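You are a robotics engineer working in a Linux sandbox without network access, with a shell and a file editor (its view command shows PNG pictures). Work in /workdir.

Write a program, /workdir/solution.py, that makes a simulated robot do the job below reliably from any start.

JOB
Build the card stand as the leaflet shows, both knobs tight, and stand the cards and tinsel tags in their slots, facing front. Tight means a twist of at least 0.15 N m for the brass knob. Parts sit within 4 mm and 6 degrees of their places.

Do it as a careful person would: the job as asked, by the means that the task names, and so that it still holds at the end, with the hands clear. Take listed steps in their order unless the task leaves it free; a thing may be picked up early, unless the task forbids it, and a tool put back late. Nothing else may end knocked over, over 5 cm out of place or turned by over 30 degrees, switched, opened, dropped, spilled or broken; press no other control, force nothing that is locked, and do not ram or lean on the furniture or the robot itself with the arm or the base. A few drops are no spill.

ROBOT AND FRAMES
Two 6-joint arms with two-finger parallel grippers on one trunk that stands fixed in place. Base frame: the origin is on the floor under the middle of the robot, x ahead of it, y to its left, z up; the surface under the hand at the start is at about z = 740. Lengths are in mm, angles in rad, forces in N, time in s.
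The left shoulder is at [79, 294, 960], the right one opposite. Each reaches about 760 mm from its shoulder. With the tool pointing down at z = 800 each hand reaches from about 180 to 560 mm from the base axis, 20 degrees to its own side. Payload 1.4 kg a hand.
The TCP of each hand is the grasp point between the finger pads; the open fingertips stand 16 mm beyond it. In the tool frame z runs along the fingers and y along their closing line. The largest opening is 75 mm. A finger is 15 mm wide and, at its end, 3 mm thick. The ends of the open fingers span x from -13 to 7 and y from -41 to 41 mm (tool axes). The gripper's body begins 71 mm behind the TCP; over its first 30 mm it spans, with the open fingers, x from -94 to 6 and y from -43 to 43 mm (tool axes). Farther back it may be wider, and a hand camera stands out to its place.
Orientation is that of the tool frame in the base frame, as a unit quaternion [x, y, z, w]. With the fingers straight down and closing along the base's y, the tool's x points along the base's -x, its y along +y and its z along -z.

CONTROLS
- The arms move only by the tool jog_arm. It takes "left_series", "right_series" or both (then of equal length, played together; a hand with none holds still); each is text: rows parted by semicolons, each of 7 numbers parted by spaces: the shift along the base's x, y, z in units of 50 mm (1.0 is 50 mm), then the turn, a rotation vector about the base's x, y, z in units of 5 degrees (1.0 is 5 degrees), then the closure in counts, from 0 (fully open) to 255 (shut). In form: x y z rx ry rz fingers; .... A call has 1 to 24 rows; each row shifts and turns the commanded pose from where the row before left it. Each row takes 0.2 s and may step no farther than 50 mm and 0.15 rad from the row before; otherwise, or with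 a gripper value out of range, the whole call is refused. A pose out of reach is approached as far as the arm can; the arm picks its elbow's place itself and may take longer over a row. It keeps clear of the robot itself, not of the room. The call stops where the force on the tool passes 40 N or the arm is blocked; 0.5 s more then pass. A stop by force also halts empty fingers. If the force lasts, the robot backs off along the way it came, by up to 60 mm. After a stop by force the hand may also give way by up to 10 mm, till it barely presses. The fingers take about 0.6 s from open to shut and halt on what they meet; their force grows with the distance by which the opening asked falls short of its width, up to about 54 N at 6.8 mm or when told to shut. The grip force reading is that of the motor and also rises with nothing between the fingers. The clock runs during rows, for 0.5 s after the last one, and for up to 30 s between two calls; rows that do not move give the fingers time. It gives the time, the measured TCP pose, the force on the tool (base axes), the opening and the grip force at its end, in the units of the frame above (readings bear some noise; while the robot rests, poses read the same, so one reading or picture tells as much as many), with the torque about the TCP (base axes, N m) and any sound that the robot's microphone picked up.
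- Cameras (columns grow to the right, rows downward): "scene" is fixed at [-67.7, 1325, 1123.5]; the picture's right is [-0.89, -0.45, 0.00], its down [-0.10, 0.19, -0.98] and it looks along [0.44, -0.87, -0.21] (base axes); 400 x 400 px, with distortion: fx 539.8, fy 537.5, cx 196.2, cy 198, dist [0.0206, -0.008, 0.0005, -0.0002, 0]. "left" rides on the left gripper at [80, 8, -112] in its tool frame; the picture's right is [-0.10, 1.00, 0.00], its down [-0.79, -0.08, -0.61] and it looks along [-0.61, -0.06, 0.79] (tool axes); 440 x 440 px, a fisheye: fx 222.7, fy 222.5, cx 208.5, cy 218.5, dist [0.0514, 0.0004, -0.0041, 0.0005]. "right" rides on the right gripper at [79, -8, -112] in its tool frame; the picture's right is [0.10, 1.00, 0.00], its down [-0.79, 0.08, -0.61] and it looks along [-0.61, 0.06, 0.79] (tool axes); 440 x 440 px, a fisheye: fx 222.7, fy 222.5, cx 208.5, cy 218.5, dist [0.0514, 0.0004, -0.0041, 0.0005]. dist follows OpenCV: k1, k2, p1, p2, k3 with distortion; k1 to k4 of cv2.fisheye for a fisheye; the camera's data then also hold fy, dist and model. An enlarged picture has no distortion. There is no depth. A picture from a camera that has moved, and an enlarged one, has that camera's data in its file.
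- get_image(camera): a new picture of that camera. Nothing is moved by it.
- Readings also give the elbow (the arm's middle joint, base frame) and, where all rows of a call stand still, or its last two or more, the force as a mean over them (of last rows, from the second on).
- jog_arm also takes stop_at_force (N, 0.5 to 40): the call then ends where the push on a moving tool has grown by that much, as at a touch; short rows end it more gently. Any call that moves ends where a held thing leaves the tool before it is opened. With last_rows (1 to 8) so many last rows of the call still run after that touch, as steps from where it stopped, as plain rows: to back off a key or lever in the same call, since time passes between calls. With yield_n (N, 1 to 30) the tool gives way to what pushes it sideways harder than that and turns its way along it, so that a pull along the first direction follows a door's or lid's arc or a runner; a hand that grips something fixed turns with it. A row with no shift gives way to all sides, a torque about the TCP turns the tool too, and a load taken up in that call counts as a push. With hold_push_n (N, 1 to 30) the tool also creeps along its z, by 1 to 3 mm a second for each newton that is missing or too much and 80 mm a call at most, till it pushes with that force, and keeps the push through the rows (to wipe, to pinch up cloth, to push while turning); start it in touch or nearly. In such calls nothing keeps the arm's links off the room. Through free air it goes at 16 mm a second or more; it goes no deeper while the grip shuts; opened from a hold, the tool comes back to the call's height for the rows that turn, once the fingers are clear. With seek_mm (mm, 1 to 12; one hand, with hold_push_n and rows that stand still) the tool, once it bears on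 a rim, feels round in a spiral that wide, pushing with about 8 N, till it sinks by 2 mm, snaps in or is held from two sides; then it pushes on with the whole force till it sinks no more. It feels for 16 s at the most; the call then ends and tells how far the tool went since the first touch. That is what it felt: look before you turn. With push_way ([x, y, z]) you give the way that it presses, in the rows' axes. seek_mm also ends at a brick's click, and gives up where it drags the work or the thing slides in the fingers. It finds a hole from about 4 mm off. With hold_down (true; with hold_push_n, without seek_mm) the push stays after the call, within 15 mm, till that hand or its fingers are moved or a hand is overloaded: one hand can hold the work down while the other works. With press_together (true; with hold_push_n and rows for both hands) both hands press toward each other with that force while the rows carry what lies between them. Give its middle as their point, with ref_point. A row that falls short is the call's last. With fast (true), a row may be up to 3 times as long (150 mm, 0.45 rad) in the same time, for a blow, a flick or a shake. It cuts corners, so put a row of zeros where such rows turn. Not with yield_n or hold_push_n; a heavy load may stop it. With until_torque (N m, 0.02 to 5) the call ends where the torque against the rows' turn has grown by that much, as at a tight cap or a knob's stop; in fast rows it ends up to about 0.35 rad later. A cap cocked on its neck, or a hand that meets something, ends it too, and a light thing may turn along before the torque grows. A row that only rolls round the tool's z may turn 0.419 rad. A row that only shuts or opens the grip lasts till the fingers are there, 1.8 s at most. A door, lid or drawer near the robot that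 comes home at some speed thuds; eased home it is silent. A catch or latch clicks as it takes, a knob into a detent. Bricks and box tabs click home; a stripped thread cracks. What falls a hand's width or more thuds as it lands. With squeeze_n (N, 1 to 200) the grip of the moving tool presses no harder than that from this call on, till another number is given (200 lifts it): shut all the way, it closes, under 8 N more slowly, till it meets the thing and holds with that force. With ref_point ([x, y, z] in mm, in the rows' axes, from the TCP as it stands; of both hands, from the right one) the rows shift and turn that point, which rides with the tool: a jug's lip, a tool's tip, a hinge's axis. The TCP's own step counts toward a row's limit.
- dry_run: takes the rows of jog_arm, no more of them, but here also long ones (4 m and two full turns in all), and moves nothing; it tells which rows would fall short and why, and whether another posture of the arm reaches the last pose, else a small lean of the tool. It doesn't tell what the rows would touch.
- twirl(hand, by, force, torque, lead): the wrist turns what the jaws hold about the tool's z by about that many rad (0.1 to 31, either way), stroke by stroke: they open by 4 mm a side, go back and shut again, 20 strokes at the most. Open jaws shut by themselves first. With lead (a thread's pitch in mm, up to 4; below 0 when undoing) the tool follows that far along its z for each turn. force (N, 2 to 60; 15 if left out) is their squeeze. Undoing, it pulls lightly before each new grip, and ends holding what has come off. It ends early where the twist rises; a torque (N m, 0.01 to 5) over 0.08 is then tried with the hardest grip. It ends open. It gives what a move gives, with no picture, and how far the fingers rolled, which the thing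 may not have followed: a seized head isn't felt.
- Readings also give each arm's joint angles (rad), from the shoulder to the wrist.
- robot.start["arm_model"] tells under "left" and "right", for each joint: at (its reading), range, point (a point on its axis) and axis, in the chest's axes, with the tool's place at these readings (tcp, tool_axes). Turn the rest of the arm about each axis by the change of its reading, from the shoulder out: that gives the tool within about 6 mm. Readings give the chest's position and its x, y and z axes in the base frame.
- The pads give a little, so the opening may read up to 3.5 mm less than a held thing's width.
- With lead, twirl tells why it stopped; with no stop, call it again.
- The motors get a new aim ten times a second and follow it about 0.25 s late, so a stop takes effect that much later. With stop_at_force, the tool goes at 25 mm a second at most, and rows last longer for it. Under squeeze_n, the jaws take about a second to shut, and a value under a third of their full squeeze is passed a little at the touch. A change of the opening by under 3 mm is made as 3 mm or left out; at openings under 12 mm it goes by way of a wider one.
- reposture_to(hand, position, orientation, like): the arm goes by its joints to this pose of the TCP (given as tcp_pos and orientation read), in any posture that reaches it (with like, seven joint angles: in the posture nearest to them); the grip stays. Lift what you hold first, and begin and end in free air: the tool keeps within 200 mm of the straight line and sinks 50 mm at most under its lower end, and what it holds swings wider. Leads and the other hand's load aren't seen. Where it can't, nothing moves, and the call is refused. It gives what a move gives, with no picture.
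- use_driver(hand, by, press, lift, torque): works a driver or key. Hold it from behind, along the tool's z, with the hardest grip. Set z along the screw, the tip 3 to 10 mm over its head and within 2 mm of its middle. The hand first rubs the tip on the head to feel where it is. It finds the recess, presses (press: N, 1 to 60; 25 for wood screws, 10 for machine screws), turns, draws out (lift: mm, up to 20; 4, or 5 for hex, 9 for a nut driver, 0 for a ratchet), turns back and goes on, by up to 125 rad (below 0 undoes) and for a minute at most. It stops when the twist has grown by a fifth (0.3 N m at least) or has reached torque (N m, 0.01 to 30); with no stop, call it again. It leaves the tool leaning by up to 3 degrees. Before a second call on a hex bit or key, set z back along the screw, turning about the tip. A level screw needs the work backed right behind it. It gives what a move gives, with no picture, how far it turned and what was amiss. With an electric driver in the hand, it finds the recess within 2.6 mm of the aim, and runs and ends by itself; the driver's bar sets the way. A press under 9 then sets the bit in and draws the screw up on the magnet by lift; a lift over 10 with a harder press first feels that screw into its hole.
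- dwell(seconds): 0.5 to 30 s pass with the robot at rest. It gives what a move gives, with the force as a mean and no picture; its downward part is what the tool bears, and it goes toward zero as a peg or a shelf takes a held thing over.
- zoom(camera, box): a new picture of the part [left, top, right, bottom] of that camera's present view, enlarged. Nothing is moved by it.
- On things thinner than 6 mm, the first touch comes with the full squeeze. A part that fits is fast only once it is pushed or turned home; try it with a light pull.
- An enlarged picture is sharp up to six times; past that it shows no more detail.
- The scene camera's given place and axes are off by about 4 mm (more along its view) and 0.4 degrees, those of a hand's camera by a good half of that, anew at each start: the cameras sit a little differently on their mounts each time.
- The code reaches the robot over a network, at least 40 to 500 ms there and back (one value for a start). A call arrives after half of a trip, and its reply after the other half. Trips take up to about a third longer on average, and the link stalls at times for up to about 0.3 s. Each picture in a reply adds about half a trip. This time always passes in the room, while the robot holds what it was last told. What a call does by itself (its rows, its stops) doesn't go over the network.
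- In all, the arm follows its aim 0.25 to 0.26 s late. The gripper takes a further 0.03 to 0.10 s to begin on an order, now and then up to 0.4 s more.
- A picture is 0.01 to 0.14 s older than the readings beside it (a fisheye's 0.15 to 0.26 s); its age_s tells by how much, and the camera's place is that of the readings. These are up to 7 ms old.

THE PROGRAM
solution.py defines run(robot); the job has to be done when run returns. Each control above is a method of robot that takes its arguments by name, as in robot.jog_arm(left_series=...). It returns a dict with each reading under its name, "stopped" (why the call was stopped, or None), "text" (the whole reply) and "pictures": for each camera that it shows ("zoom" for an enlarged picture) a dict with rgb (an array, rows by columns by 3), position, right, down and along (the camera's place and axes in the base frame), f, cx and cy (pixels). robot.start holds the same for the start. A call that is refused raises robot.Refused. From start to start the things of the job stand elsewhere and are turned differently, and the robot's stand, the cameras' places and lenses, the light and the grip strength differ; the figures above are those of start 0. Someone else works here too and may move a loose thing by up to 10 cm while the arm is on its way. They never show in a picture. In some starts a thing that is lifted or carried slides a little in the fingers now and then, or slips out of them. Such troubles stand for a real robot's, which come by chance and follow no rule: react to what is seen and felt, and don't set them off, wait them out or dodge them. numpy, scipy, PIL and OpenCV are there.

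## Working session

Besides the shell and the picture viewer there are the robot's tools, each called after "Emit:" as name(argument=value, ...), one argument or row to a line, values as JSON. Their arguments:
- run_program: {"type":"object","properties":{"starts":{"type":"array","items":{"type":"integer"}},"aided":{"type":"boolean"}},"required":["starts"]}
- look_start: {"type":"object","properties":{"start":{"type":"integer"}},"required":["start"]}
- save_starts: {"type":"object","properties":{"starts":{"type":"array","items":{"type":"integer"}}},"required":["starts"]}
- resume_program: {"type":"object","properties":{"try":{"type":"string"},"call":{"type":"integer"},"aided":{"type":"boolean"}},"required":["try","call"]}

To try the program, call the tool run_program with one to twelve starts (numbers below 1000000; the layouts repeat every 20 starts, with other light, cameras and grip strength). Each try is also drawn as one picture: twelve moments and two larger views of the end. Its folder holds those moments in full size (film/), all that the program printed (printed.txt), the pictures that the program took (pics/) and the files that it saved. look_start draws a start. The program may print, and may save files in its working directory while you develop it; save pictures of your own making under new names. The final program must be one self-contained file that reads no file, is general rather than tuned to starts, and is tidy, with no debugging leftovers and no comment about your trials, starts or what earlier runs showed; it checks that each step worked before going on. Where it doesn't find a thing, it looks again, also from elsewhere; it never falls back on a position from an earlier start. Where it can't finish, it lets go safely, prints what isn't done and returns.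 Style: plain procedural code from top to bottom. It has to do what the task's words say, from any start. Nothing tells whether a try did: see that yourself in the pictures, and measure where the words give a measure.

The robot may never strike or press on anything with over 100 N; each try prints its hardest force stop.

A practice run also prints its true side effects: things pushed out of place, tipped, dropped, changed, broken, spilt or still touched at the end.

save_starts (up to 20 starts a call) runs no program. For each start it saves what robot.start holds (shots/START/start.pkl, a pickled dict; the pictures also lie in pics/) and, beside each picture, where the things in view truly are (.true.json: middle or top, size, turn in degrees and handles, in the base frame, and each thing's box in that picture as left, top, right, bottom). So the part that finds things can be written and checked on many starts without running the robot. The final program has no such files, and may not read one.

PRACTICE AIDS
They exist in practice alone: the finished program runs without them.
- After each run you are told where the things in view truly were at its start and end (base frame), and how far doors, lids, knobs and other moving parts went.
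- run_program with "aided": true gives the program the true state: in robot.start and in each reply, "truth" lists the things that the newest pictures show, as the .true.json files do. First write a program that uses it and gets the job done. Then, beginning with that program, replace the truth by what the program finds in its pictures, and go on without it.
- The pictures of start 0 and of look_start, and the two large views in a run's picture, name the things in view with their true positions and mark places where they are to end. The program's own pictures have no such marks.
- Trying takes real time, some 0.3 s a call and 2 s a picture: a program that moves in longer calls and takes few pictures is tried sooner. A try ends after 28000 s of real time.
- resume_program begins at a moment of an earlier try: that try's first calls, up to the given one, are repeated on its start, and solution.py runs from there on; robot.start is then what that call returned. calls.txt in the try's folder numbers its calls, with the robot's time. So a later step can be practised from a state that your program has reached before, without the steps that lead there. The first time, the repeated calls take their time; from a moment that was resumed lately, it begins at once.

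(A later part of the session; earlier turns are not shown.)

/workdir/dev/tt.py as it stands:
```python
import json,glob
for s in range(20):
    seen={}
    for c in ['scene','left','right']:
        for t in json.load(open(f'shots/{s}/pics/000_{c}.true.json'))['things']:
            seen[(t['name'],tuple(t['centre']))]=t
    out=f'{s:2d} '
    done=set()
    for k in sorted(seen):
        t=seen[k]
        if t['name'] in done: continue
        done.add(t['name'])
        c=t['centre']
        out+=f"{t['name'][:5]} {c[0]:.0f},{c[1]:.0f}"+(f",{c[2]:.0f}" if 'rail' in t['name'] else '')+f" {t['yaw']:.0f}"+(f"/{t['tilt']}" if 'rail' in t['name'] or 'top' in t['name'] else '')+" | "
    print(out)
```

```bash
cd /workdir; cat dev/p1_math.py; cat dev/p2_vision.py
```

```text
import numpy as np
import cv2
from scipy.spatial import ConvexHull
from scipy.spatial.transform import Rotation
from scipy.ndimage import gaussian_filter1d, maximum_filter1d

HANDS = ("left", "right")
TABLE_Z = 740.0
DEG = np.pi / 180


# ---------------------------------------------------------------- poses (4 x 4, mm)

def frame(rot=None, pos=(0, 0, 0)):
    T = np.eye(4)
    if rot is not None:
        T[:3, :3] = rot
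    T[:3, 3] = pos
    return T


def rot_of(vector):
    return cv2.Rodrigues(np.asarray(vector, float))[0]


def shift(x, y, z):
    return frame(None, (x, y, z))


def turn_x(deg):
    return frame(rot_of((deg * DEG, 0, 0)))


def turn_y(deg):
    return frame(rot_of((0, deg * DEG, 0)))


def turn_z(deg):
    return frame(rot_of((0, 0, deg * DEG)))


def inv(T):
    return frame(T[:3, :3].T, -T[:3, :3].T @ T[:3, 3])


def step_pose(d):
    """The pose of a small step (shift, rotation vector)."""
    return frame(rot_of(d[3:]), d[:3])


def rotvec(R):
    axis = np.array([R[2, 1] - R[1, 2], R[0, 2] - R[2, 0], R[1, 0] - R[0, 1]]) / 2
    sine, cosine = np.linalg.norm(axis), (np.trace(R) - 1) / 2
    if cosine < -0.9:
        return Rotation.from_matrix(R).as_rotvec()
    return axis if sine < 1e-9 else axis * np.arctan2(sine, cosine) / sine


def pose_step(T):
    return np.concatenate([T[:3, 3], rotvec(T[:3, :3])])


def adjoint(T):
    """Carries a small step from T's own axes to those of its parent."""
    R, (x, y, z) = T[:3, :3], T[:3, 3]
    A = np.zeros((6, 6))
    A[:3, :3] = A[3:, 3:] = R
    A[:3, 3:] = np.array([[0, -z, y], [z, 0, -x], [-y, x, 0]]) @ R
    return A


def apply(T, points):
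    return np.asarray(points, float) @ T[:3, :3].T + T[:3, 3]


def unit(v):
    return v / np.maximum(np.linalg.norm(v, axis=-1, keepdims=True), 1e-9)


def heading(T):
    return np.arctan2(T[1, 0], T[0, 0]) / DEG


def spread(mm, deg):
    """A covariance of a pose from standard deviations along and about its axes."""
    return np.diag(np.concatenate([np.ones(3) * mm, np.ones(3) * deg * DEG]) ** 2)


# ---------------------------------------------------------------- arm kinematics

SIDE = {"left": 1, "right": -1}
SHOULDER_OUT, UPPER_ARM, FOREARM, WRIST_LINK, TCP_BACK, TCP_ASIDE = 20.2, 263.9, (245.0, 60.1), 71.9, 168.4, 43.9
JOINT_LOW = np.array([-2.58, -1.53, 0.035, -1.535, 0.035, -2.059])
JOINT_HIGH = np.array([3.01, 2.05, 3.05, 1.535, 3.106, 2.059])


def arm_chain(hand, q):
    """The tool's pose, and a point on each joint's axis and that axis."""
    s = SIDE[hand]
    steps = [((60, 300 * s, 960), (0, 0, -s), q[0]),
             ((SHOULDER_OUT, 0, 0), (0, 1, 0), q[1]),
             ((0, 0, UPPER_ARM), (0, 1, 0), q[2]),
             ((-FOREARM[1], 0, FOREARM[0]), (0, 1, 0), q[3]),
             ((0, 0, WRIST_LINK), (-s, 0, 0), q[4] - np.pi / 2),
             ((0, 0, 0), (0, 0, -s), q[5])]
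    R, p, points, axes = np.eye(3), np.zeros(3), [], []
    for offset, axis, angle in steps:
        p = p + R @ offset
        points.append(p)
        axes.append(R @ axis)
        R = R @ rot_of(np.multiply(axis, angle))
    return frame(R, p + R @ (TCP_ASIDE, 0, TCP_BACK)), np.array(points), np.array(axes)


def arm_pose(hand, q):
    return arm_chain(hand, q)[0]


def arm_jacobian(hand, q):
    """The tool's step in its own axes for a turn of each joint."""
    T, points, axes = arm_chain(hand, q)
    return np.vstack([(np.cross(axes, T[:3, 3] - points) @ T[:3, :3]).T, (axes @ T[:3, :3]).T])


def arm_joints(hand, T):
    """Joint angles (elbow up) for a pose of the tool, and the room to the nearest limit in rad."""
    s = SIDE[hand]
    wrist = apply(T, (-TCP_ASIDE, 0, -TCP_BACK)) - (60, 300 * s, 960)
    head = np.arctan2(wrist[1], wrist[0])
    R = rot_of((0, 0, -head)) @ T[:3, :3]
    pitch = np.arctan2(R[0, 2], R[2, 2])
    swing = np.arcsin(np.clip(R[1, 2], -1, 1))
    roll = np.arctan2(R[1, 0], R[1, 1])
    out = np.hypot(wrist[0], wrist[1]) - SHOULDER_OUT - WRIST_LINK * np.sin(pitch)
    up = wrist[2] - WRIST_LINK * np.cos(pitch)
    fore, far = np.hypot(*FOREARM), np.hypot(out, up)
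    bend = np.arccos(np.clip((far ** 2 - UPPER_ARM ** 2 - fore ** 2) / (2 * UPPER_ARM * fore), -1, 1))
    lift = np.arctan2(out, up) - np.arctan2(fore * np.sin(bend), UPPER_ARM + fore * np.cos(bend))
    elbow = bend + np.arctan2(FOREARM[1], FOREARM[0])
    nod = (pitch - lift - elbow + np.pi) % (2 * np.pi) - np.pi
    q = np.array([-s * head, lift, elbow, nod, np.pi / 2 + s * swing, -s * roll])
    room = min(np.min(q - JOINT_LOW), np.min(JOINT_HIGH - q), (UPPER_ARM + fore - far) / 100)
    return q, room


def tool_pose(pos, yaw=0.0, pitch=0.0, toward=0.0):
    """The tool turned by yaw from pointing down, then its fingers swung by pitch toward a heading."""
    return shift(*pos) @ turn_z(toward) @ turn_y(-pitch) @ turn_z(yaw - toward) @ turn_y(180)


# ---------------------------------------------------------------- models made of convex solids

def hull(points, colour, sharp=True):
    """A convex solid: face planes, edges and colour. Edges of a solid that is not sharp are not fitted."""
    points = np.array(points, float)
    h = ConvexHull(points)
    planes = h.equations[np.unique(h.equations.round(5) + 0.0, axis=0, return_index=True)[1]]
    edges = [points[np.delete(simplex, k)] for i, simplex in enumerate(h.simplices)
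             for k, j in enumerate(h.neighbors[i]) if i < j and h.equations[i, :3] @ h.equations[j, :3] < 0.95]
    return dict(points=points, planes=planes, edges=edges if sharp else [], colour=colour)


def box(xs, ys, zs, colour, sharp=True):
    return hull([(x, y, z) for x in xs for y in ys for z in zs], colour, sharp)


def prism(outline, axis, ends, colour, sharp=True):
    return hull([np.insert(np.array(p, float), axis, end) for p in outline for end in ends], colour, sharp)


def around(middle, size):
    return middle - size / 2, middle + size / 2


def make_model(solids):
    most = max(len(s["planes"]) for s in solids)
    points = np.vstack([s["points"] for s in solids])
    return dict(planes=np.array([s["planes"][np.arange(most) % len(s["planes"])] for s in solids]),
                colours=np.array([s["colour"] for s in solids], float),
                edges=np.array([e for s in solids for e in s["edges"]]).reshape(-1, 2, 3),
                low=points.min(0), high=points.max(0))


def cast(scene, rays, up):
    """What rays from the camera meet in a scene of (model, pose): depth, shaded colour, index."""
    depth, colour, index = np.full(len(rays), 1e5), np.zeros((len(rays), 3)), np.full(len(rays), -1)
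    for i, (model, C) in enumerate(scene):
        origin, d = inv(C)[:3, 3], rays @ C[:3, :3] + 1e-12
        a, b = (model["low"] - origin) / d, (model["high"] - origin) / d
        near, far = np.minimum(a, b).max(1), np.maximum(a, b).min(1)
        k = np.flatnonzero((near <= far) & (far > 0) & (near < depth))
        if not len(k):
            continue
        normals = model["planes"][..., :3]
        slope = (d[k] @ normals.reshape(-1, 3).T).reshape(len(k), *normals.shape[:2]) + 1e-12
        t = -(normals @ origin + model["planes"][..., 3]) / slope
        entry = np.where(slope < 0, t, -1e9)
        first = entry.max(2)
        first[(first > np.where(slope > 0, t, 1e9).min(2)) | (first < 0)] = 1e6
        solid, row = first.argmin(1), np.arange(len(k))
        hit = first[row, solid] < depth[k]
        rise = normals[solid, entry[row, solid].argmax(1)] @ (up @ C[:3, :3])
        shaded = model["colours"][solid] * (0.6 + 0.4 * rise)[:, None]
        depth[k[hit]], colour[k[hit]], index[k[hit]] = first[row, solid][hit], shaded[hit], i
    return depth, colour, index


# ---------------------------------------------------------------- pictures

def prepare(picture):
    """Adds the smoothed image and the camera's pose as it is read."""
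    axes = np.array([picture["right"], picture["down"], picture["along"]], float).T
    u, _, vt = np.linalg.svd(axes)
    return dict(picture, image=cv2.GaussianBlur(picture["rgb"].astype(np.float32), (0, 0), 0.6),
                pose=frame(u @ vt, picture["position"]))


def project(pic, P):
    """Pixels of points given in the camera's axes."""
    x, y, z = P[..., 0], P[..., 1], P[..., 2]
    k = pic.get("dist")
    if pic.get("model") == "fisheye":
        r = np.maximum(np.hypot(x, y), 1e-9)
        t = np.minimum(np.arctan2(r, z), 1.7)
        s = t * (1 + k[0] * t ** 2 + k[1] * t ** 4 + k[2] * t ** 6 + k[3] * t ** 8) / r
    else:
        s = 1 / np.maximum(z, 1e-3)
        if k is not None:
            r2 = np.minimum((x * x + y * y) * s * s, 0.6)
            s = s * (1 + k[0] * r2 + k[1] * r2 ** 2)
    return np.stack([pic["cx"] - 0.5 + pic["f"] * x * s, pic["cy"] - 0.5 + pic.get("fy", pic["f"]) * y * s], -1)


def in_picture(pic, uv, margin=3):
    size = pic["image"].shape[0]
    inside = (uv.min(-1) > margin) & (uv.max(-1) < size - 1 - margin)
    if pic.get("model") == "fisheye":
        inside &= np.hypot(uv[..., 0] - pic["cx"], uv[..., 1] - pic["cy"]) < 232 - margin
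    return inside


def sample(pic, uv):
    flat = uv.reshape(-1, uv.shape[-2], 2).astype(np.float32)
    values = cv2.remap(pic["image"], flat[..., 0], flat[..., 1], cv2.INTER_LINEAR, borderMode=cv2.BORDER_REPLICATE)
    return values.reshape(*uv.shape[:-1], 3)


# ---------------------------------------------------------------- fitting a model's edges to pictures

def edge_samples(pic, scene, which, up, cov):
    """Points on the visible edges of scene[which], with the picture's edge response across each."""
    model, C = scene[which]
    start, span = model["edges"][:, 0], model["edges"][:, 1] - model["edges"][:, 0]
    gap = max(1.5, 7 * max(np.linalg.norm(apply(C, start), axis=1).min(), 120) / pic["f"])
    counts = np.maximum(1, np.round(np.linalg.norm(span, axis=1) / gap)).astype(int)
    edge = np.repeat(np.arange(len(counts)), counts)
    part = (np.arange(len(edge)) - np.repeat(np.cumsum(counts) - counts, counts) + 0.5) / counts[edge]
    local = start[edge] + span[edge] * part[:, None]
    P, way = apply(C, local), unit(span[edge]) @ C[:3, :3].T
    uv = project(pic, P)
    along = project(pic, P + way) - uv
    extent = np.linalg.norm(along, axis=1) * np.linalg.norm(span[edge], axis=1)
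    keep = np.flatnonzero(in_picture(pic, uv) & (P[:, 2] > 10) & (extent > 3.5))
    keep = keep[cast(scene, unit(P[keep]), up)[0] > np.linalg.norm(P[keep], axis=1) - 0.4]
    rays, aside = unit(P[keep]), unit(np.cross(P[keep], way[keep]))
    (_, minus, hit_minus), (_, plus, hit_plus) = [cast(scene, unit(rays + s * aside / pic["f"]), up) for s in (-0.5, 0.5)]
    contrast = np.linalg.norm(plus - minus, axis=1) / (np.linalg.norm(plus + minus, axis=1) + 1)
    good = (contrast > 0.04) & (np.minimum(hit_minus, hit_plus) >= 0) & ((hit_minus == which) | (hit_plus == which))
    keep, aside, plus, minus = keep[good], aside[good], plus[good], minus[good]
    if len(keep) < 3:
        return None
    local, P, uv, along, extent = local[keep], P[keep], uv[keep], unit(along[keep]), extent[keep]
    normal = along[:, ::-1] * (-1, 1)
    slope = np.stack([((project(pic, P + 0.1 * e) - uv) * normal).sum(1) / 0.1 for e in np.eye(3)], 1)
    sign = np.sign((slope * aside).sum(1))[:, None]
    normal, slope = normal * sign, slope * sign @ C[:3, :3]
    J = np.hstack([slope, np.cross(local, slope)])
    reach = int(np.clip(3 * np.sqrt(np.percentile((J @ cov * J).sum(1), 90)) + 4, 6, 70))
    line = uv[:, None] + normal[:, None] * np.arange(-reach, reach + 1)[:, None]
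    width = np.minimum(extent / 4, 2.5)[:, None, None] * along[:, None]
    rgb = sum(sample(pic, line + s * width) for s in (-1, -0.5, 0, 0.5, 1)) / 5
    shading = 0.12 * (plus[:, :, None] * plus[:, None] + minus[:, :, None] * minus[:, None])
    noise = (0.004 * (plus + minus).sum(1) ** 2 / 3 + 20)[:, None, None] * np.eye(3)
    weights = unit(np.linalg.solve(shading + noise, (plus - minus)[..., None])[..., 0])
    response = np.gradient((rgb * weights[:, None]).sum(2), axis=1)
    level = gaussian_filter1d(np.linalg.norm(rgb, axis=2), 3, axis=1) + 40
    strength = np.clip((response / level - 0.006) / 0.05, 0, None)
    left, right = np.roll(response, 1, 1), np.roll(response, -1, 1)
    peak = (response > left) & (response >= right) & in_picture(pic, line, 1)
    peak[:, [0, -1]] = False
    strength = np.where(peak, strength / (1 + strength), 0)
    offset = np.arange(-reach, reach + 1) + (right - left) / np.maximum(2 * (2 * response - left - right), 1e-6) * peak
    best = np.argsort(-strength, axis=1)[:, :8]
    return dict(J=J, uv=uv, normal=normal, local=local, edge=edge[keep],
                offset=np.take_along_axis(offset, best, 1), strength=np.take_along_axis(strength, best, 1))


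def edge_match(found, moved, sigma):
    """How well each sample, moved by so many pixels, lies on an edge, and where that edge is."""
    pull = found["strength"] * np.exp(-0.5 * ((found["offset"] - moved[:, None]) / sigma) ** 2)
    total = pull.sum(1)
    return total, (pull * found["offset"]).sum(1) / (total + 1e-9)


def settle(found, d, mean, prior, sigmas):
    """Moves the step d to the nearest good match of the edges; gives it with its information and score."""
    J = found["J"]
    for sigma in sigmas:
        total, goal = edge_match(found, J @ d, sigma)
        weight = total / (total + 0.15) * found["share"] / sigma ** 2
        information = J.T @ (J * weight[:, None])
        d = np.linalg.solve(information + prior, J.T @ (weight * goal) + prior @ mean)
    total = edge_match(found, J @ d, 1.0)[0]
    score = (np.log1p(np.minimum(total, 1) / 0.15) * found["share"]).sum() - 0.5 * (d - mean) @ prior @ (d - mean)
    return d, information, score


def search_starts(found, mean, cov, count):
    """The best of many steps drawn from the prior."""
    J = found["J"]
    pick = np.unique(np.linspace(0, len(J) - 1, 300).astype(int))
    scale = np.sqrt((J @ cov * J).sum(1).mean())
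    sigma = max(1.0, scale / 4)
    grid = np.arange(-80, 81)
    table = found["strength"][pick, :, None] * np.exp(-0.5 * ((found["offset"][pick, :, None] - grid) / sigma) ** 2)
    table = np.log1p(table.max(1) / 0.15) * found["share"][pick, None] * len(J) / len(pick)
    draws = np.random.default_rng(0).standard_normal((6000 if scale > 3 else 600, 6))
    steps = mean + 1.2 * draws @ np.linalg.cholesky(cov).T
    cells = np.clip(np.round(steps @ J[pick].T).astype(int) + 80, 0, 160)
    score = table[np.arange(len(pick)), cells].sum(1) - 0.3 * (draws ** 2).sum(1)
    return [np.zeros(6)] + list(steps[np.argsort(-score)[:count]]), sigma


def fit_model(pics, scene, which, up, cov):
    """Fits scene[which] to pictures from one place. Gives the step from its expected pose, the information
    of the pictures about that step, the share of edge samples that lie on an edge, and their number."""
    model, expected = scene[which]
    cov = cov + spread(0.02, 0.01)
    scene, C, prior, window = list(scene), expected, np.linalg.inv(cov), cov
    for stage in range(4):
        scene[which] = (model, C)
        parts = [p for p in (edge_samples(pic, scene, which, up, window) for pic in pics) if p]
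        if not parts:
            return np.zeros(6), np.zeros((6, 6)), 0.0, 0
        for p in parts:
            p["share"] = 0.5 / np.sqrt(np.bincount(p["edge"])[p["edge"]])
        found = {key: np.concatenate([p[key] for p in parts]) for key in parts[0]}
        mean = pose_step(inv(C) @ expected)
        starts, sigma = search_starts(found, mean, cov, 10) if stage == 0 else ([np.zeros(6)], 2.0 if stage == 1 else 1.0)
        sigmas = list(np.geomspace(sigma, 1.0, 6)) + [0.8, 0.7, 0.7]
        d, information, _ = max((settle(found, s, mean, prior, sigmas) for s in starts), key=lambda r: r[2])
        C = C @ step_pose(d)
        window = cov * 0.05
        if stage and np.abs(found["J"] @ d).mean() < 0.4:
            break
    total = edge_match(found, found["J"] @ d, 0.8)[0]
    matched = ((total > 0.08) * found["share"]).sum() / found["share"].sum()
    return pose_step(inv(expected) @ C), information, matched, len(total)
```

```bash
cd /workdir; cat dev/p3_models.py; cat dev/g1.py; cat dev/devlib.py; cat dev/dv.py; cat dev/v5.py; cat dev/r1.py; cat dev/mont.py
```

```text
# ---------------------------------------------------------------- the parts
# Each model has x toward the stand's back, y along its length to the left and z up from the part's foot.

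PINE, DARK, WHITE, BRASS, TRAY = (190, 160, 110), (60, 45, 30), (210, 210, 205), (150, 110, 30), (165, 115, 75)
TABLE = make_model([box((-3000, 3000), (-3000, 3000), (TABLE_Z - 30, TABLE_Z), (160, 128, 85), False)])


def base_model(t=22, sx=65, sy=148, sw=32, hole=14.8, ly=118, lw=10.2, l0=-78.8, l1=42.2):
    solids = [box((-85, 85), (-170, 170), (0, t), PINE)]
    for s in (-1, 1):
        solids += [box(around(sx, sw), around(s * sy, sw), (t, 56), PINE),
                   box(around(sx, hole), around(s * sy, hole), (56, 56.05), DARK),
                   box((l0, l1), around(s * ly, lw), (t, t + 0.05), DARK)]
    return make_model(solids)


def hand_solids(width):
    solids = [box((-94, 8), (-46, 46), (-105, -70), (50, 50, 52), False), box((-74, -14), (-30, 30), (-200, -105), (50, 50, 52), False)]
    for s in (-1, 1):
        inner = width / 2 - 0.3
        solids.append(hull([(x, s * (inner + y), z) for x, y, z in
                            [(7, 0, 16.5), (7, 4, 16.5), (-13, 0, 16.5), (-13, 4, 16.5), (8, 0, -71), (-75, 0, -71),
                             (8, 34, -71), (-60, 34, -71), (8, 34, -55)]], (50, 50, 52), False))
    return solids
RED,GREEN,BLUE=(180,45,50),(55,125,85),(65,95,165)
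def moved(solids,T): return [hull(apply(T,s['points']),s['colour'],bool(len(s['edges']))) for s in solids]
def side_solids(h1=48,h2=82,nd=8,nw=23,lug=8.5,**k):
    S=[]
    for x,top in ((-40,h1),(0,h2),(40,116)):
        S+=[box((x-20,x+20),(-4.5,4.5),(0,top-nd),WHITE),box((x-20,x-nw/2),(-4.5,4.5),(top-nd,top),WHITE),box((x+nw/2,x+20),(-4.5,4.5),(top-nd,top if x==40 else top-nd+k['bl_']),WHITE)]
    return S
def tag_solids(face,tw=70,th=98,tt=3,tsh=78,ttop=36,**k):
    o=[(-tw/2,0),(tw/2,0),(tw/2,tsh),(ttop/2,th),(-ttop/2,th),(-tw/2,tsh)]
    b=2.5
    i=[(-tw/2+b,b),(tw/2-b,b),(tw/2-b,tsh-b*.4),(ttop/2-b*.4,th-b),(-ttop/2+b*.4,th-b),(-tw/2+b,tsh-b*.4)]
    return [prism(o,0,(-tt/2,tt/2),(200,50,45)),prism(i,0,(-tt/2-.05,-tt/2),face)]
def card_solids(w,h,col,ct=3):
    return [box(around(0,ct),around(0,w),(0,h),col)]
def rack_model(**p):
    S=[box((p['x0'],p['x1']),(p['y0'],p['y1']),(0,p['t']),TRAY)]
    for x in (0,80): S+=moved(side_solids(**p),shift(x,0,6)@turn_z(-90))
    for k in range(7): S+=moved(tag_solids((20,120,60) if k in(0,3,5) else (190,185,190),**p),shift(p['tx']+43*k,p['ty'],6)@turn_y(p['lean']))
    for n,col in (('a',(35,50,110)),('b',(200,190,70)),('c',(200,205,215))):
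        S+=moved(card_solids(p[n+'w'],p[n+'h'],col,p['ct'])+([box((-p['ct']/2-.05,-p['ct']/2),around(0,p['bw']-6),(3,p['bh']-3),(195,195,185))] if n=='b' else []),shift(p[n+'x'],p[n+'y'],6)@turn_y(p[n+'l']))
    return make_model(S)
def wire(pic,M,C,k=2):
    im=cv2.resize(pic['rgb'],None,fx=k,fy=k,interpolation=cv2.INTER_CUBIC)
    for a,b in M['edges']:
        P=apply(C,np.linspace(a,b,40)); v=cast([(M,C)],unit(P),C[:3,2])[0]>np.linalg.norm(P,axis=1)-.5
        for uv in project(pic,P[v]):
            if abs(uv).max()<2000: cv2.circle(im,tuple(np.round(((uv+.5)*k-.5)*8).astype(int)),6,(0,255,255),-1,cv2.LINE_AA,3)
    return im
def rail_solids(col,n,pitch,sl,sw,nd,nw):
    S=[box((-11,11),(-165,165),(nd,26),col)]
    for ys in ((-165,-118-nw/2),(-118+nw/2,118-nw/2),(118+nw/2,165)): S.append(box((-11,11),ys,(0,nd),col))
    for k in range(n): S.append(box(around(0,sw),around((k-(n-1)/2)*pitch,sl),(26,26.05),tuple(np.multiply(col,.3))))
    return S
def disc(r,n=10,x=0,y=0): return [(x+r*np.cos(a),y+r*np.sin(a)) for a in np.arange(n)*2*np.pi/n]
def bar_solids(sl,sw,hy,hr):
    return [box((-11,11),(-165,165),(0,20),WHITE),box(around(0,sw),around(0,sl),(20,20.05),(70,70,70))]+[prism(disc(hr,8,0,s*hy),2,(20,20.05),(70,70,70)) for s in(-1,1)]
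def rails_model(**p):
    S=[box((-p['tw'],p['tw']),(-p['tl'],p['tl']),(0,p['tt']),TRAY)]+[box((-p['bw'],p['bw']),around(s*p['by'],p['bt']),(p['tt'],17),TRAY) for s in(-1,1)]
    S+=moved(rail_solids(RED,4,p['rp'],p['rl'],p['sw'],p['nd'],p['nw']),shift(26,0,17))
    S+=moved(bar_solids(p['wl'],p['sw'],p['hy'],p['hr']),shift(-26,0,17))
    if p['full']:
        S+=moved(rail_solids(BLUE,2,p['bp'],p['bl'],p['sw'],p['nd'],p['nw']),shift(78,0,17))
        S+=moved(rail_solids(GREEN,3,p['gp'],p['gl'],p['sw'],p['nd'],p['nw']),shift(-78,0,17))
    return make_model(S)
def post_solids(pl=170,sr=3,**k):
    return [hull([(a*w,b*w,z) for a in(-1,1) for b in(-1,1) for w,z in((5.5,0),(7,4),(7,pl))],(200,175,125)),prism(disc(sr,6),2,(pl,198),BRASS)]
def knob_solids(kr=13,kh=28,ks=17,**k):
    return [hull([(x,y,z) for r,z in((kr,0),(kr,ks),(kr*.8,ks+(kh-ks)*.6),(kr*.4,ks+(kh-ks)*.95)) for x,y in disc(r,12)],BRASS)]
def posts_model(**p):
    S=[box((-p['tw'],p['tw']),(p['t0'],p['t1']),(0,p['tt']),TRAY)]
    for s in(-1,1):
        S+=moved(post_solids(**p),shift(22*s,99,13)@turn_x(90))+moved(knob_solids(**p),shift(p['kx']*s,p['ky'],6))
    return make_model(S)

import pickle
class G: pass
def init(robot):
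    G.robot=robot; G.r=robot.start; G.grip={'left':0,'right':0}; G.log=[]
    G.cmd={h:read_pose(h) for h in HANDS}
def read_pose(h,r=None):
    r=r or G.r
    return frame(Rotation.from_quat(r[h+'_orientation']).as_matrix(),r[h+'_tcp_pos'])
def read_q(h,r=None): return np.array((r or G.r)[h+'_joint angles'])[[0,1,3,4,5,6]]
def play(h,Ts,**k):
    rs=[]
    for T in Ts:
        C=G.cmd[h]
        d=np.r_[(T[:3,3]-C[:3,3])/50,rotvec(T[:3,:3]@C[:3,:3].T)/(5*DEG)]
        rs.append(' '.join('%.5f'%v for v in d)+' %d'%G.grip[h]); G.cmd[h]=T
    while rs:
        G.r=G.robot.jog_arm(**{h+'_series':';'.join(rs[:24])},**k); rs=rs[24:]
        if G.r['stopped']: print('STOPPED',G.r['stopped'])
def jmove(h,T):
    q0,_=arm_joints(h,G.cmd[h]); q1,room=arm_joints(h,T)
    if room<0.02: print('unreachable',h,T[:3,3],room); return False
    for n in range(1,60):
        Ts=[arm_pose(h,q0+(q1-q0)*i/n) for i in range(n+1)]
        ds=np.array([pose_step(inv(a)@b) for a,b in zip(Ts,Ts[1:])])
        if np.linalg.norm(ds[:,:3],axis=1).max()<40 and np.linalg.norm(ds[:,3:],axis=1).max()<0.13: break
    play(h,Ts[1:]+[Ts[-1]]*2); return True
def shot(h,name,box=None):
    r=G.robot.get_image(camera=h) if box is None else G.robot.zoom(camera=h,box=box)
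    p=r['pictures'][h if box is None else 'zoom']
    G.log.append((name,h,box,p,{k:v for k,v in G.r.items() if k not in('pictures','text')},r.get('truth'),dict(G.cmd)))
    return p
def save():
    pickle.dump(G.log,open('log.pkl','wb'))
def wproject(p,P):
    d=np.atleast_2d(P)-p['position']
    c=np.stack([d@p['right'],d@p['down'],d@p['along']],1)
    if p.get('model')=='fisheye':
        r=np.hypot(c[:,0],c[:,1]); t=np.arctan2(r,c[:,2]); k=p['dist']
        s=t*(1+k[0]*t**2+k[1]*t**4+k[2]*t**6+k[3]*t**8)/np.maximum(r,1e-9)
    else: s=1/c[:,2]
    return np.stack([p['cx']+p['f']*c[:,0]*s,p['cy']+p.get('fy',p['f'])*c[:,1]*s],1)
def zoom_at(h,name,full,P,w=74):
    u,v=wproject(full,P)[0]
    n=full['rgb'].shape[0]
    u=int(np.clip(u-w/2,0,n-w)); v=int(np.clip(v-w/2,0,n-w))
    return shot(h,name,[u,v,u+w,v+w])
def look_pose(cam,at,roll=0,off=12):
    d=unit(np.array(at,float)-cam); hd=np.arctan2(d[1],d[0])/DEG; pit=np.arccos(-d[2])/DEG
    T=tool_pose([0,0,0],hd,pit-off,hd)@turn_z(roll)
    T[:3,3]=cam-T[:3,:3]@[80,0,-112]
    return T
import glob,pickle,time
for _f in sorted(glob.glob('/workdir/dev/p[1-3]_*.py')): exec(compile(open(_f).read(),_f,'exec'))
exec(open('/workdir/dev/devlib.py').read())
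from PIL import Image
def load(run): return pickle.load(open(sorted(glob.glob(f'/workdir/runs/{run}*/log.pkl'))[0],'rb'))
def overlay(pic,scene,whichs,up,k=2):
    im=cv2.resize(pic['rgb'],None,fx=k,fy=k,interpolation=cv2.INTER_CUBIC)
    for w in whichs:
        f=edge_samples(pic,scene,w,up,spread(.01,.01))
        if not f: continue
        tot,_=edge_match(f,np.zeros(len(f['uv'])),0.8)
        for uv,t in zip(f['uv'],tot):
            cv2.circle(im,tuple(np.round(((uv+.5)*k-.5)*8).astype(int)),8,(0,255,0) if t>.08 else (255,0,255),-1,cv2.LINE_AA,3)
    return im
def sheet(ims,cols,path='/workdir/pics/a.png',rot=True):
    h=max(i.shape[0] for i in ims); w=max(i.shape[1] for i in ims)
    W=np.zeros((h*((len(ims)+cols-1)//cols),w*cols,3),np.uint8)
    for n,i in enumerate(ims): W[n//cols*h:n//cols*h+i.shape[0],n%cols*w:n%cols*w+i.shape[1]]=i[::-1,::-1] if rot else i
    Image.fromarray(W).save(path)
def cam_cov(C,mm,deg):
    A=adjoint(inv(C)); return A@spread(mm,deg)@A.T
def fit_geometry(build,params,views,free,iters=6,verbose=True):
    """views: list of dict(pics,C,others(list of (model,Trel-to-object or ('cam',T))),cov)"""
    params=dict(params)
    for it in range(iters):
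        M=build(**params); E=M['edges']; dE=[]
        for k in free:
            E2=build(**{**params,k:params[k]+0.02})['edges']; E2=np.concatenate([E2,E2[:,::-1]])
            j=np.abs(E[:,None]-E2[None]).sum((2,3)).argmin(1); dE.append((E2[j]-E)/0.02)
        dE=np.array(dE); H=np.eye(len(free))*0.05; g=np.zeros(len(free)); ms=[]
        for v in views:
            def sc(): return [(M,v['C'])]+[(m,v['C']@T) for m,T in v.get('rel',[])]+v.get('cam',[])
            up=v.get('up',v['C'][:3,2])
            d,I,m,n=fit_model(v['pics'],sc(),0,up,v['cov']); v['C']=v['C']@step_pose(d); ms.append(m); v['m']=m; v['I']=I
            if it==1: v['cov']=v['cov']*0.1
            v['scene']=sc()
            ps=[p for p in (edge_samples(p,sc(),0,up,spread(.6,.01)) for p in v['pics']) if p]
            if not ps or m<0.4: continue
            for p in ps: p['share']=0.5/np.sqrt(np.bincount(p['edge'])[p['edge']])
            f={k:np.concatenate([p[k] for p in ps]) for k in ps[0]}
            a=np.linalg.norm(f['local']-E[f['edge'],0],axis=1)/np.linalg.norm(E[f['edge'],1]-E[f['edge'],0],axis=1)
            mv=dE[:,f['edge'],0]*(1-a)[None,:,None]+dE[:,f['edge'],1]*a[None,:,None]
            Jp=(mv*f['J'][None,:,:3]).sum(2).T
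            tot,goal=edge_match(f,np.zeros(len(a)),max(1.0,4-it))
            w=tot/(tot+.15)*f['share']; J=np.hstack([f['J'],Jp]); A=J.T@(J*w[:,None]); b=J.T@(w*goal)
            K=A[6:,:6]@np.linalg.inv(A[:6,:6]+np.linalg.inv(v['cov']+spread(.1,.05)))
            H+=A[6:,6:]-K@A[:6,6:]; g+=b[6:]-K@b[:6]
        s=np.linalg.solve(H,g)
        for k,x in zip(free,s): params[k]+=x
        if verbose and (it==iters-1 or it==iters//2): print(it,round(np.mean(ms),2),' '.join(f'{k}={params[k]:.2f}({e:.2f})' for k,e in zip(free,np.sqrt(np.diag(np.linalg.inv(H))))))
    return params
def groups(L):
    out=[]
    for e in L:
        p=prepare(e[3])
        if out and out[-1]['h']==e[1] and np.abs(out[-1]['pics'][0]['pose']-p['pose']).max()<0.5: out[-1]['pics'].append(p)
        else: out.append(dict(h=e[1],pics=[p],r=e[4],name=e[0],truth=e[5],cmd=e[6] if len(e)>6 else None))
    for v in out:
        v['W']=inv(v['pics'][0]['pose'])
        v['cam']=[(make_model(hand_solids(v['r'][v['h']+'_width'])),v['W']@read_pose(v['h'],v['r']))] if v['h']!='scene' else []
    return out
def ray(pic,C,u,v,rot=True):
    if rot: u,v=439-u,439-v
    x=(u+.5-pic['cx'])/pic['f']; y=(v+.5-pic['cy'])/pic.get('fy',pic['f'])
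    if pic.get('model')=='fisheye':
        r=np.hypot(x,y); t=r; k=pic['dist']
        for _ in range(9): t=r/(1+k[0]*t**2+k[1]*t**4+k[2]*t**6+k[3]*t**8)
        x,y=x/r*np.tan(t),y/r*np.tan(t)
    W=inv(C); return W[:3,3],W[:3,:3]@unit(np.array([x,y,1]))
def onplane(r,ax,val): o,d=r; return (o+d*(val-o[ax])/d[ax]).round(1)
import json
def truth(s):
    seen={}
    for c in ['scene','left','right']:
        for t in json.load(open(f'/workdir/shots/{s%20}/pics/000_{c}.true.json'))['things']: seen[(t['name'],tuple(t['centre']))]=t
    T=list(seen.values()); g=lambda n:sorted([t for t in T if t['name']==n],key=lambda t:t['centre'][0])
    b=g('stand base')[0]; sd=g('stepped side')[0]; po=g('post')
    o=dict(base=shift(*b['centre'][:2],740)@turn_z(b['yaw']+90),rack=shift(*sd['centre'][:2],740)@turn_z(sd['yaw']+90))
    a,c=np.array(po[0]['centre']),np.array(po[1]['centre']); m=(a+c)/2
    o['posts']=shift(m[0],m[1],740)@turn_z(np.arctan2(*(c-a)[1::-1])/DEG); o['all']=T
    return o
exec(open('dv.py').read())
np.set_printoptions(precision=2,suppress=True,linewidth=170)
out=pickle.load(open('cal.pkl','rb'))
def torques(h,q):
    T,P,A=arm_chain(h,q)
    masses=[(1,1.4,(P[1]+P[2])/2),(2,1.0,(P[2]+P[3])/2),(3,.45,(P[3]+P[4])/2),(4,.4,P[4]),(5,.7,apply(T,(-44,0,-115)))]
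    return np.array([sum(np.cross((c-P[j])/1000,[0,0,-9.81*m])@A[j] for k,m,c in masses if k>=j) for j in range(6)])
def frames(hand,q):
    s=SIDE[hand]
    ax=[(0,0,-s),(0,1,0),(0,1,0),(0,1,0),(-s,0,0),(0,0,-s)]; an=q-[0,0,0,0,np.pi/2,0]
    Rs=[np.eye(3)]
    for a,t in zip(ax,an): Rs.append(Rs[-1]@rot_of(np.multiply(a,t)))
    return Rs
def cols(h,v):
    q,_=arm_joints(h,v['Tr']); T,P,A=arm_chain(h,q); J=arm_jacobian(h,q); tq=torques(h,q); Rs=frames(h,q); R=T[:3,:3]
    M=inv(v['Tr'])@v['cam']; c={}
    c['off']=J*DEG; c['comp']=J*tq*DEG; c['play']=J*np.tanh(tq/.05)*DEG
    Jr=J.copy(); Jr[:3]=0; c['offtcp']=Jr*DEG
    c['sin']=J*np.sin(q)*DEG; c['cos']=J*np.cos(q)*DEG
    for k in range(7):
        c['t%d'%k]=np.vstack([R.T@Rs[k],np.zeros((3,3))])
        c['r%d'%k]=np.vstack([R.T@np.cross(Rs[k].T,T[:3,3]-P[min(k,5)]).T,R.T@Rs[k]])*DEG
    c['camt']=adjoint(M)[:,:3]; c['camr']=adjoint(M)[:,3:]*DEG
    return c,M
def trial(S,show=False):
  tot=0
  for run,(B,V) in out.items():
    n=sum(6 if k in('off','comp','play','offtcp','sin','cos') else 3 for k in S); H=[];z=[]
    sg=np.concatenate([np.ones(6 if k in('off','comp','play','offtcp','sin','cos') else 3)*s for k,s in S.items()])
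    for v in V:
        h=v['h']; c,M=cols(h,v); row=np.zeros((6,3+2*n)); k=HANDS.index(h)
        row[:,3+k*n:3+k*n+n]=-adjoint(inv(B)@v['Tr'])@np.hstack([c[x] for x in S])*sg
        row[0,0]=row[1,1]=.35; row[5,2]=.35*DEG
        d=-pose_step(inv(v['C'])@inv(v['cam'])@B)
        Li=np.linalg.inv(np.linalg.cholesky(np.linalg.inv(v['I'])+spread(.2,.03)))
        H.append(Li@row); z.append(Li@d)
    H=np.vstack(H); z=np.concatenate(z); A=H.T@H+np.eye(H.shape[1]); x=np.linalg.solve(A,H.T@z)
    chi=((H@x-z)**2).sum()+x@x; ev=chi+np.linalg.slogdet(A)[1]; tot+=ev
    if show:
        print(run,'chi',chi/len(z))
        for k in range(2):
            y=x[3+k*n:3+k*n+n]*sg; i=0; s=''
            for key in S:
                m=6 if key in('off','comp','play','offtcp','sin','cos') else 3; s+=f'{key}{y[i:i+m]} '; i+=m
            print('  ',s)
  return tot
S=dict(off=np.array([.7,.5,.5,2,2,2]),camt=1.5,camr=.2,r0=.3)
print(trial(S))
C=dict(comp=.1,play=.1,offtcp=2,sin=.3,cos=.3,**{'t%d'%k:4 for k in range(7)},**{'r%d'%k:.5 for k in range(1,7)})
for it in range(4):
    r={k:trial({**S,k:s}) for k,s in C.items() if k not in S}
    print({k:round(v) for k,v in r.items()}); k=min(r,key=r.get); S[k]=C[k]
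trial(S,True)
exec(open('dv.py').read())
def flat_tool(g,th,flip):
    # closing along part x; tool z from -z swung by th toward -y (th>0)
    return shift(*g)@turn_x(-th)@turn_z(90*flip)@turn_y(180)
def need(P,grips,hands,pivot=True,lift=25):
    for a in range(0,50,3):
        for h in hands:
            for g,ths in grips:
                for th in ths:
                    for fl in (1,-1):
                        piv=shift(0,0,0 if pivot else g[2])
                        T=P@piv@turn_y(-a)@inv(piv)@flat_tool(g,th,fl)
                        if all(arm_joints(h,shift(0,0,z)@T)[1]>0.04 for z in (0,lift)): return f'{a}{h[0]}{th:+d}'
    return 'X'
TH=(0,-15,15,-30,30,-45,45)
def card(w,h,mx=60): return [((0,0,h-10),TH),((0,w/2-12,h-12),[t for t in(0,15,30,45,60,75,90) if t<=mx]),((0,-w/2+12,h-12),[-t for t in(0,15,30,45,60,75,90) if t<=mx])]
rail=[((0,0,20),TH),((0,70,20),(0,30,45)),((0,-70,20),(0,-30,-45))]
for pull in (0,1):
  for s in range(20):
    t=truth(s); B=t['base']; R=t['rack']
    if pull: B=shift(min(B[0,3],t['posts'][0,3]+41+85+12),B[1,3],740)
    o=[f'{s:2d} bx{B[0,3]:.0f} by{B[1,3]:4.0f}']
    if not pull:
        o+=['pick tag',need(R@shift(241,123,6),[((0,0,90),TH)],HANDS,0),'yel',need(R@shift(230,0,6),card(140,108),['right'],0),'win',need(R@shift(292,43,6),card(178,127),['right'],0)]
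    o+=['| blue',need(B@shift(22,0,110),rail,['left']),'bar',need(B@shift(65,0,186),rail,['left']),need(B@shift(65,0,186),rail,['right']),'win',need(B@shift(65,0,194),card(178,127,90),['right']),
       'navy',need(B@shift(22,75,124),card(140,108),['right']),'yel',need(B@shift(22,-75,124),card(140,108),['right']),'g',need(B@shift(-18,79,86),[((0,0,90),TH)],['right']),'w',need(B@shift(-58,118,48),[((0,0,90),TH)],['right'])]
    print(' '.join(f'{x:6s}' if x[0].isdigit() or x=='X' else x for x in o))
import sys,glob
from PIL import Image, ImageDraw
# usage: mont.py run cols [rot] [ids...]
run=sorted(glob.glob(f'/workdir/runs/{sys.argv[1]}*'))[0]; cols=int(sys.argv[2]); rot=int(sys.argv[3])
f=[x for x in sorted(glob.glob(run+'/pics/*.png')) if '/000_' not in x]
if len(sys.argv)>4:
    ids=[]
    for a in sys.argv[4:]:
        if ':' in a: u,v=a.split(':'); ids+=list(range(int(u),min(int(v),len(f))))
        else: ids.append(int(a))
    f=[f[i] for i in ids]
W=Image.new('RGB',(440*cols,440*((len(f)+cols-1)//cols)))
for i,x in enumerate(f):
    im=Image.open(x).rotate(rot); ImageDraw.Draw(im).text((3,3),x.split('/')[-1],fill=(255,255,0))
    W.paste(im,((i%cols)*440,(i//cols)*440))
W.save('/workdir/pics/a.png')
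```

View /workdir/start0/pics/000_scene.png

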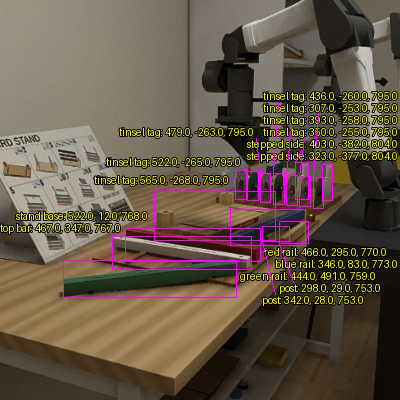

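```bash
cd /workdir; ls start0 start0/pics pics shots/0 shots/0/pics runs/009_start1; python3 dev/tt.py
```

```text
pics:
a.png
b.png
scenes.png

runs/009_start1:
calls.txt
film
film.png
log.pkl
pics
printed.txt
solution.py

shots/0:
pics
start.pkl

shots/0/pics:
000_left.json
000_left.png
000_left.true.json
000_right.json
000_right.png
000_right.true.json
000_scene.json
000_scene.png
000_scene.true.json

start0:
pics

start0/pics:
000_left.json
000_left.png
000_right.json
000_right.png
000_scene.json
000_scene.png
 0 blue  346,83,773 -101/0 | green 444,491,759 40/3 | post 298,29 170 | red r 466,295,770 -1/0 | stand 522,12 -99 | stepp 323,-377 -93 | tinse 307,-253 -93 | top b 467,347 -1/0 | 
 1 blue  538,132,751 -4/90 | green 546,427,753 -16/0 | post 341,10 89 | red r 503,249,770 -1/0 | stand 553,-62 -93 | stepp 394,-438 -91 | tinse 373,-315 -91 | top b 504,301 -1/0 | 
 2 blue  530,202,770 11/0 | green 492,442,759 159/3 | post 357,4 95 | red r 520,253,770 11/0 | stand 552,-75 -93 | stepp 393,-438 -90 | tinse 370,-315 -90 | top b 510,304 11/0 | 
 3 blue  570,359,770 1/0 | green 529,502,770 2/0 | post 341,134 88 | red r 533,398,770 2/0 | stand 578,101 -81 | stepp 393,-288 -90 | tinse 370,-165 -90 | top b 531,450 2/0 | 
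 4 blue  453,298,770 -3/0 | green 462,454,770 -3/0 | post 353,119 87 | red r 456,350,770 -3/0 | stand 547,47 -88 | stepp 347,-341 -89 | tinse 321,-219 -89 | top b 459,402 -3/0 | 
 5 blue  366,353,770 2/0 | green 360,509,770 2/0 | post 233,131 84 | red r 364,405,770 2/0 | stand 424,97 -89 | stepp 232,-286 -91 | tinse 211,-163 -91 | top b 362,457 2/0 | 
 6 blue  491,294,770 10/0 | green 489,468,770 -160/0 | post 330,113 78 | red r 482,346,770 10/0 | stand 545,36 -86 | stepp 325,-337 -92 | tinse 307,-213 -92 | top b 472,397 10/0 | 
 7 blue  460,246,770 -1/0 | green 428,415,770 2/0 | post 305,30 91 | red r 461,298,770 -1/0 | stand 507,15 -98 | stepp 356,-386 -91 | tinse 335,-263 -91 | top b 462,350 -1/0 | 
 8 blue  455,297,770 -5/0 | green 505,513,751 169/90 | post 304,104 85 | red r 460,348,770 -5/0 | stand 506,44 -97 | stepp 354,-331 -92 | tinse 334,-207 -92 | top b 464,400 -5/0 | 
 9 blue  378,347,770 0/0 | green 393,564,753 1/0 | post 209,163 88 | red r 378,399,770 0/0 | stand 436,119 -86 | stepp 243,-280 -90 | tinse 220,-157 -90 | top b 378,451 0/0 | 
10 blue  476,253,770 10/0 | green 464,449,764 20/4 | post 314,48 98 | red r 467,304,770 10/0 | stand 532,-2 -81 | stepp 322,-385 -92 | tinse 304,-261 -92 | top b 458,356 10/0 | 
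11 blue  478,347,770 0/0 | green 444,518,770 173/0 | post 308,139 99 | red r 478,399,770 0/0 | stand 539,119 -100 | stepp 349,-282 -92 | tinse 330,-158 -92 | top b 478,451 0/0 | 
12 blue  428,247,770 0/0 | green 463,474,763 -147/3 | post 287,50 78 | red r 428,299,770 0/0 | stand 484,24 -87 | stepp 304,-377 -92 | tinse 285,-253 -92 | top b 428,351 0/0 | 
13 blue  369,336,770 -1/0 | green 387,560,759 -20/5 | post 231,151 86 | red r 370,388,770 -1/0 | stand 428,97 -92 | stepp 250,-283 -93 | tinse 234,-159 -93 | top b 370,440 -1/0 | 
14 blue  541,200,770 2/0 | green 519,386,765 21/4 | post 375,15 95 | red r 539,252,770 2/0 | stand 596,-41 -93 | stepp 393,-436 -89 | tinse 369,-313 -89 | top b 537,304 2/0 | 
15 blue  478,397,770 0/0 | green 523,642,753 10/0 | post 343,216 85 | red r 478,449,770 0/0 | stand 546,135 -84 | stepp 350,-232 -92 | tinse 332,-108 -92 | top b 478,501 0/0 | 
16 blue  418,298,770 -1/0 | green 393,490,764 -12/4 | post 250,80 90 | red r 419,350,770 -1/0 | stand 478,71 -86 | stepp 298,-334 -91 | tinse 277,-211 -91 | top b 419,402 -1/0 | 
17 blue  478,197,770 0/0 | green 478,353,770 0/0 | post 305,-4 92 | red r 478,249,770 0/0 | stand 519,-41 -103 | stepp 343,-437 -90 | tinse 320,-314 -90 | top b 478,301 0/0 | 
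18 blue  377,348,770 3/0 | green 369,503,770 3/0 | post 222,133 90 | red r 375,400,770 3/0 | stand 437,104 -88 | stepp 238,-275 -94 | tinse 224,-150 -94 | top b 372,451 3/0 | 
19 blue  370,237,770 -9/0 | green 404,471,764 -156/6 | post 199,35 87 | red r 378,289,770 -9/0 | stand 407,-16 -95 | stepp 261,-392 -88 | tinse 233,-270 -88 | top b 386,340 -9/0 | 
```

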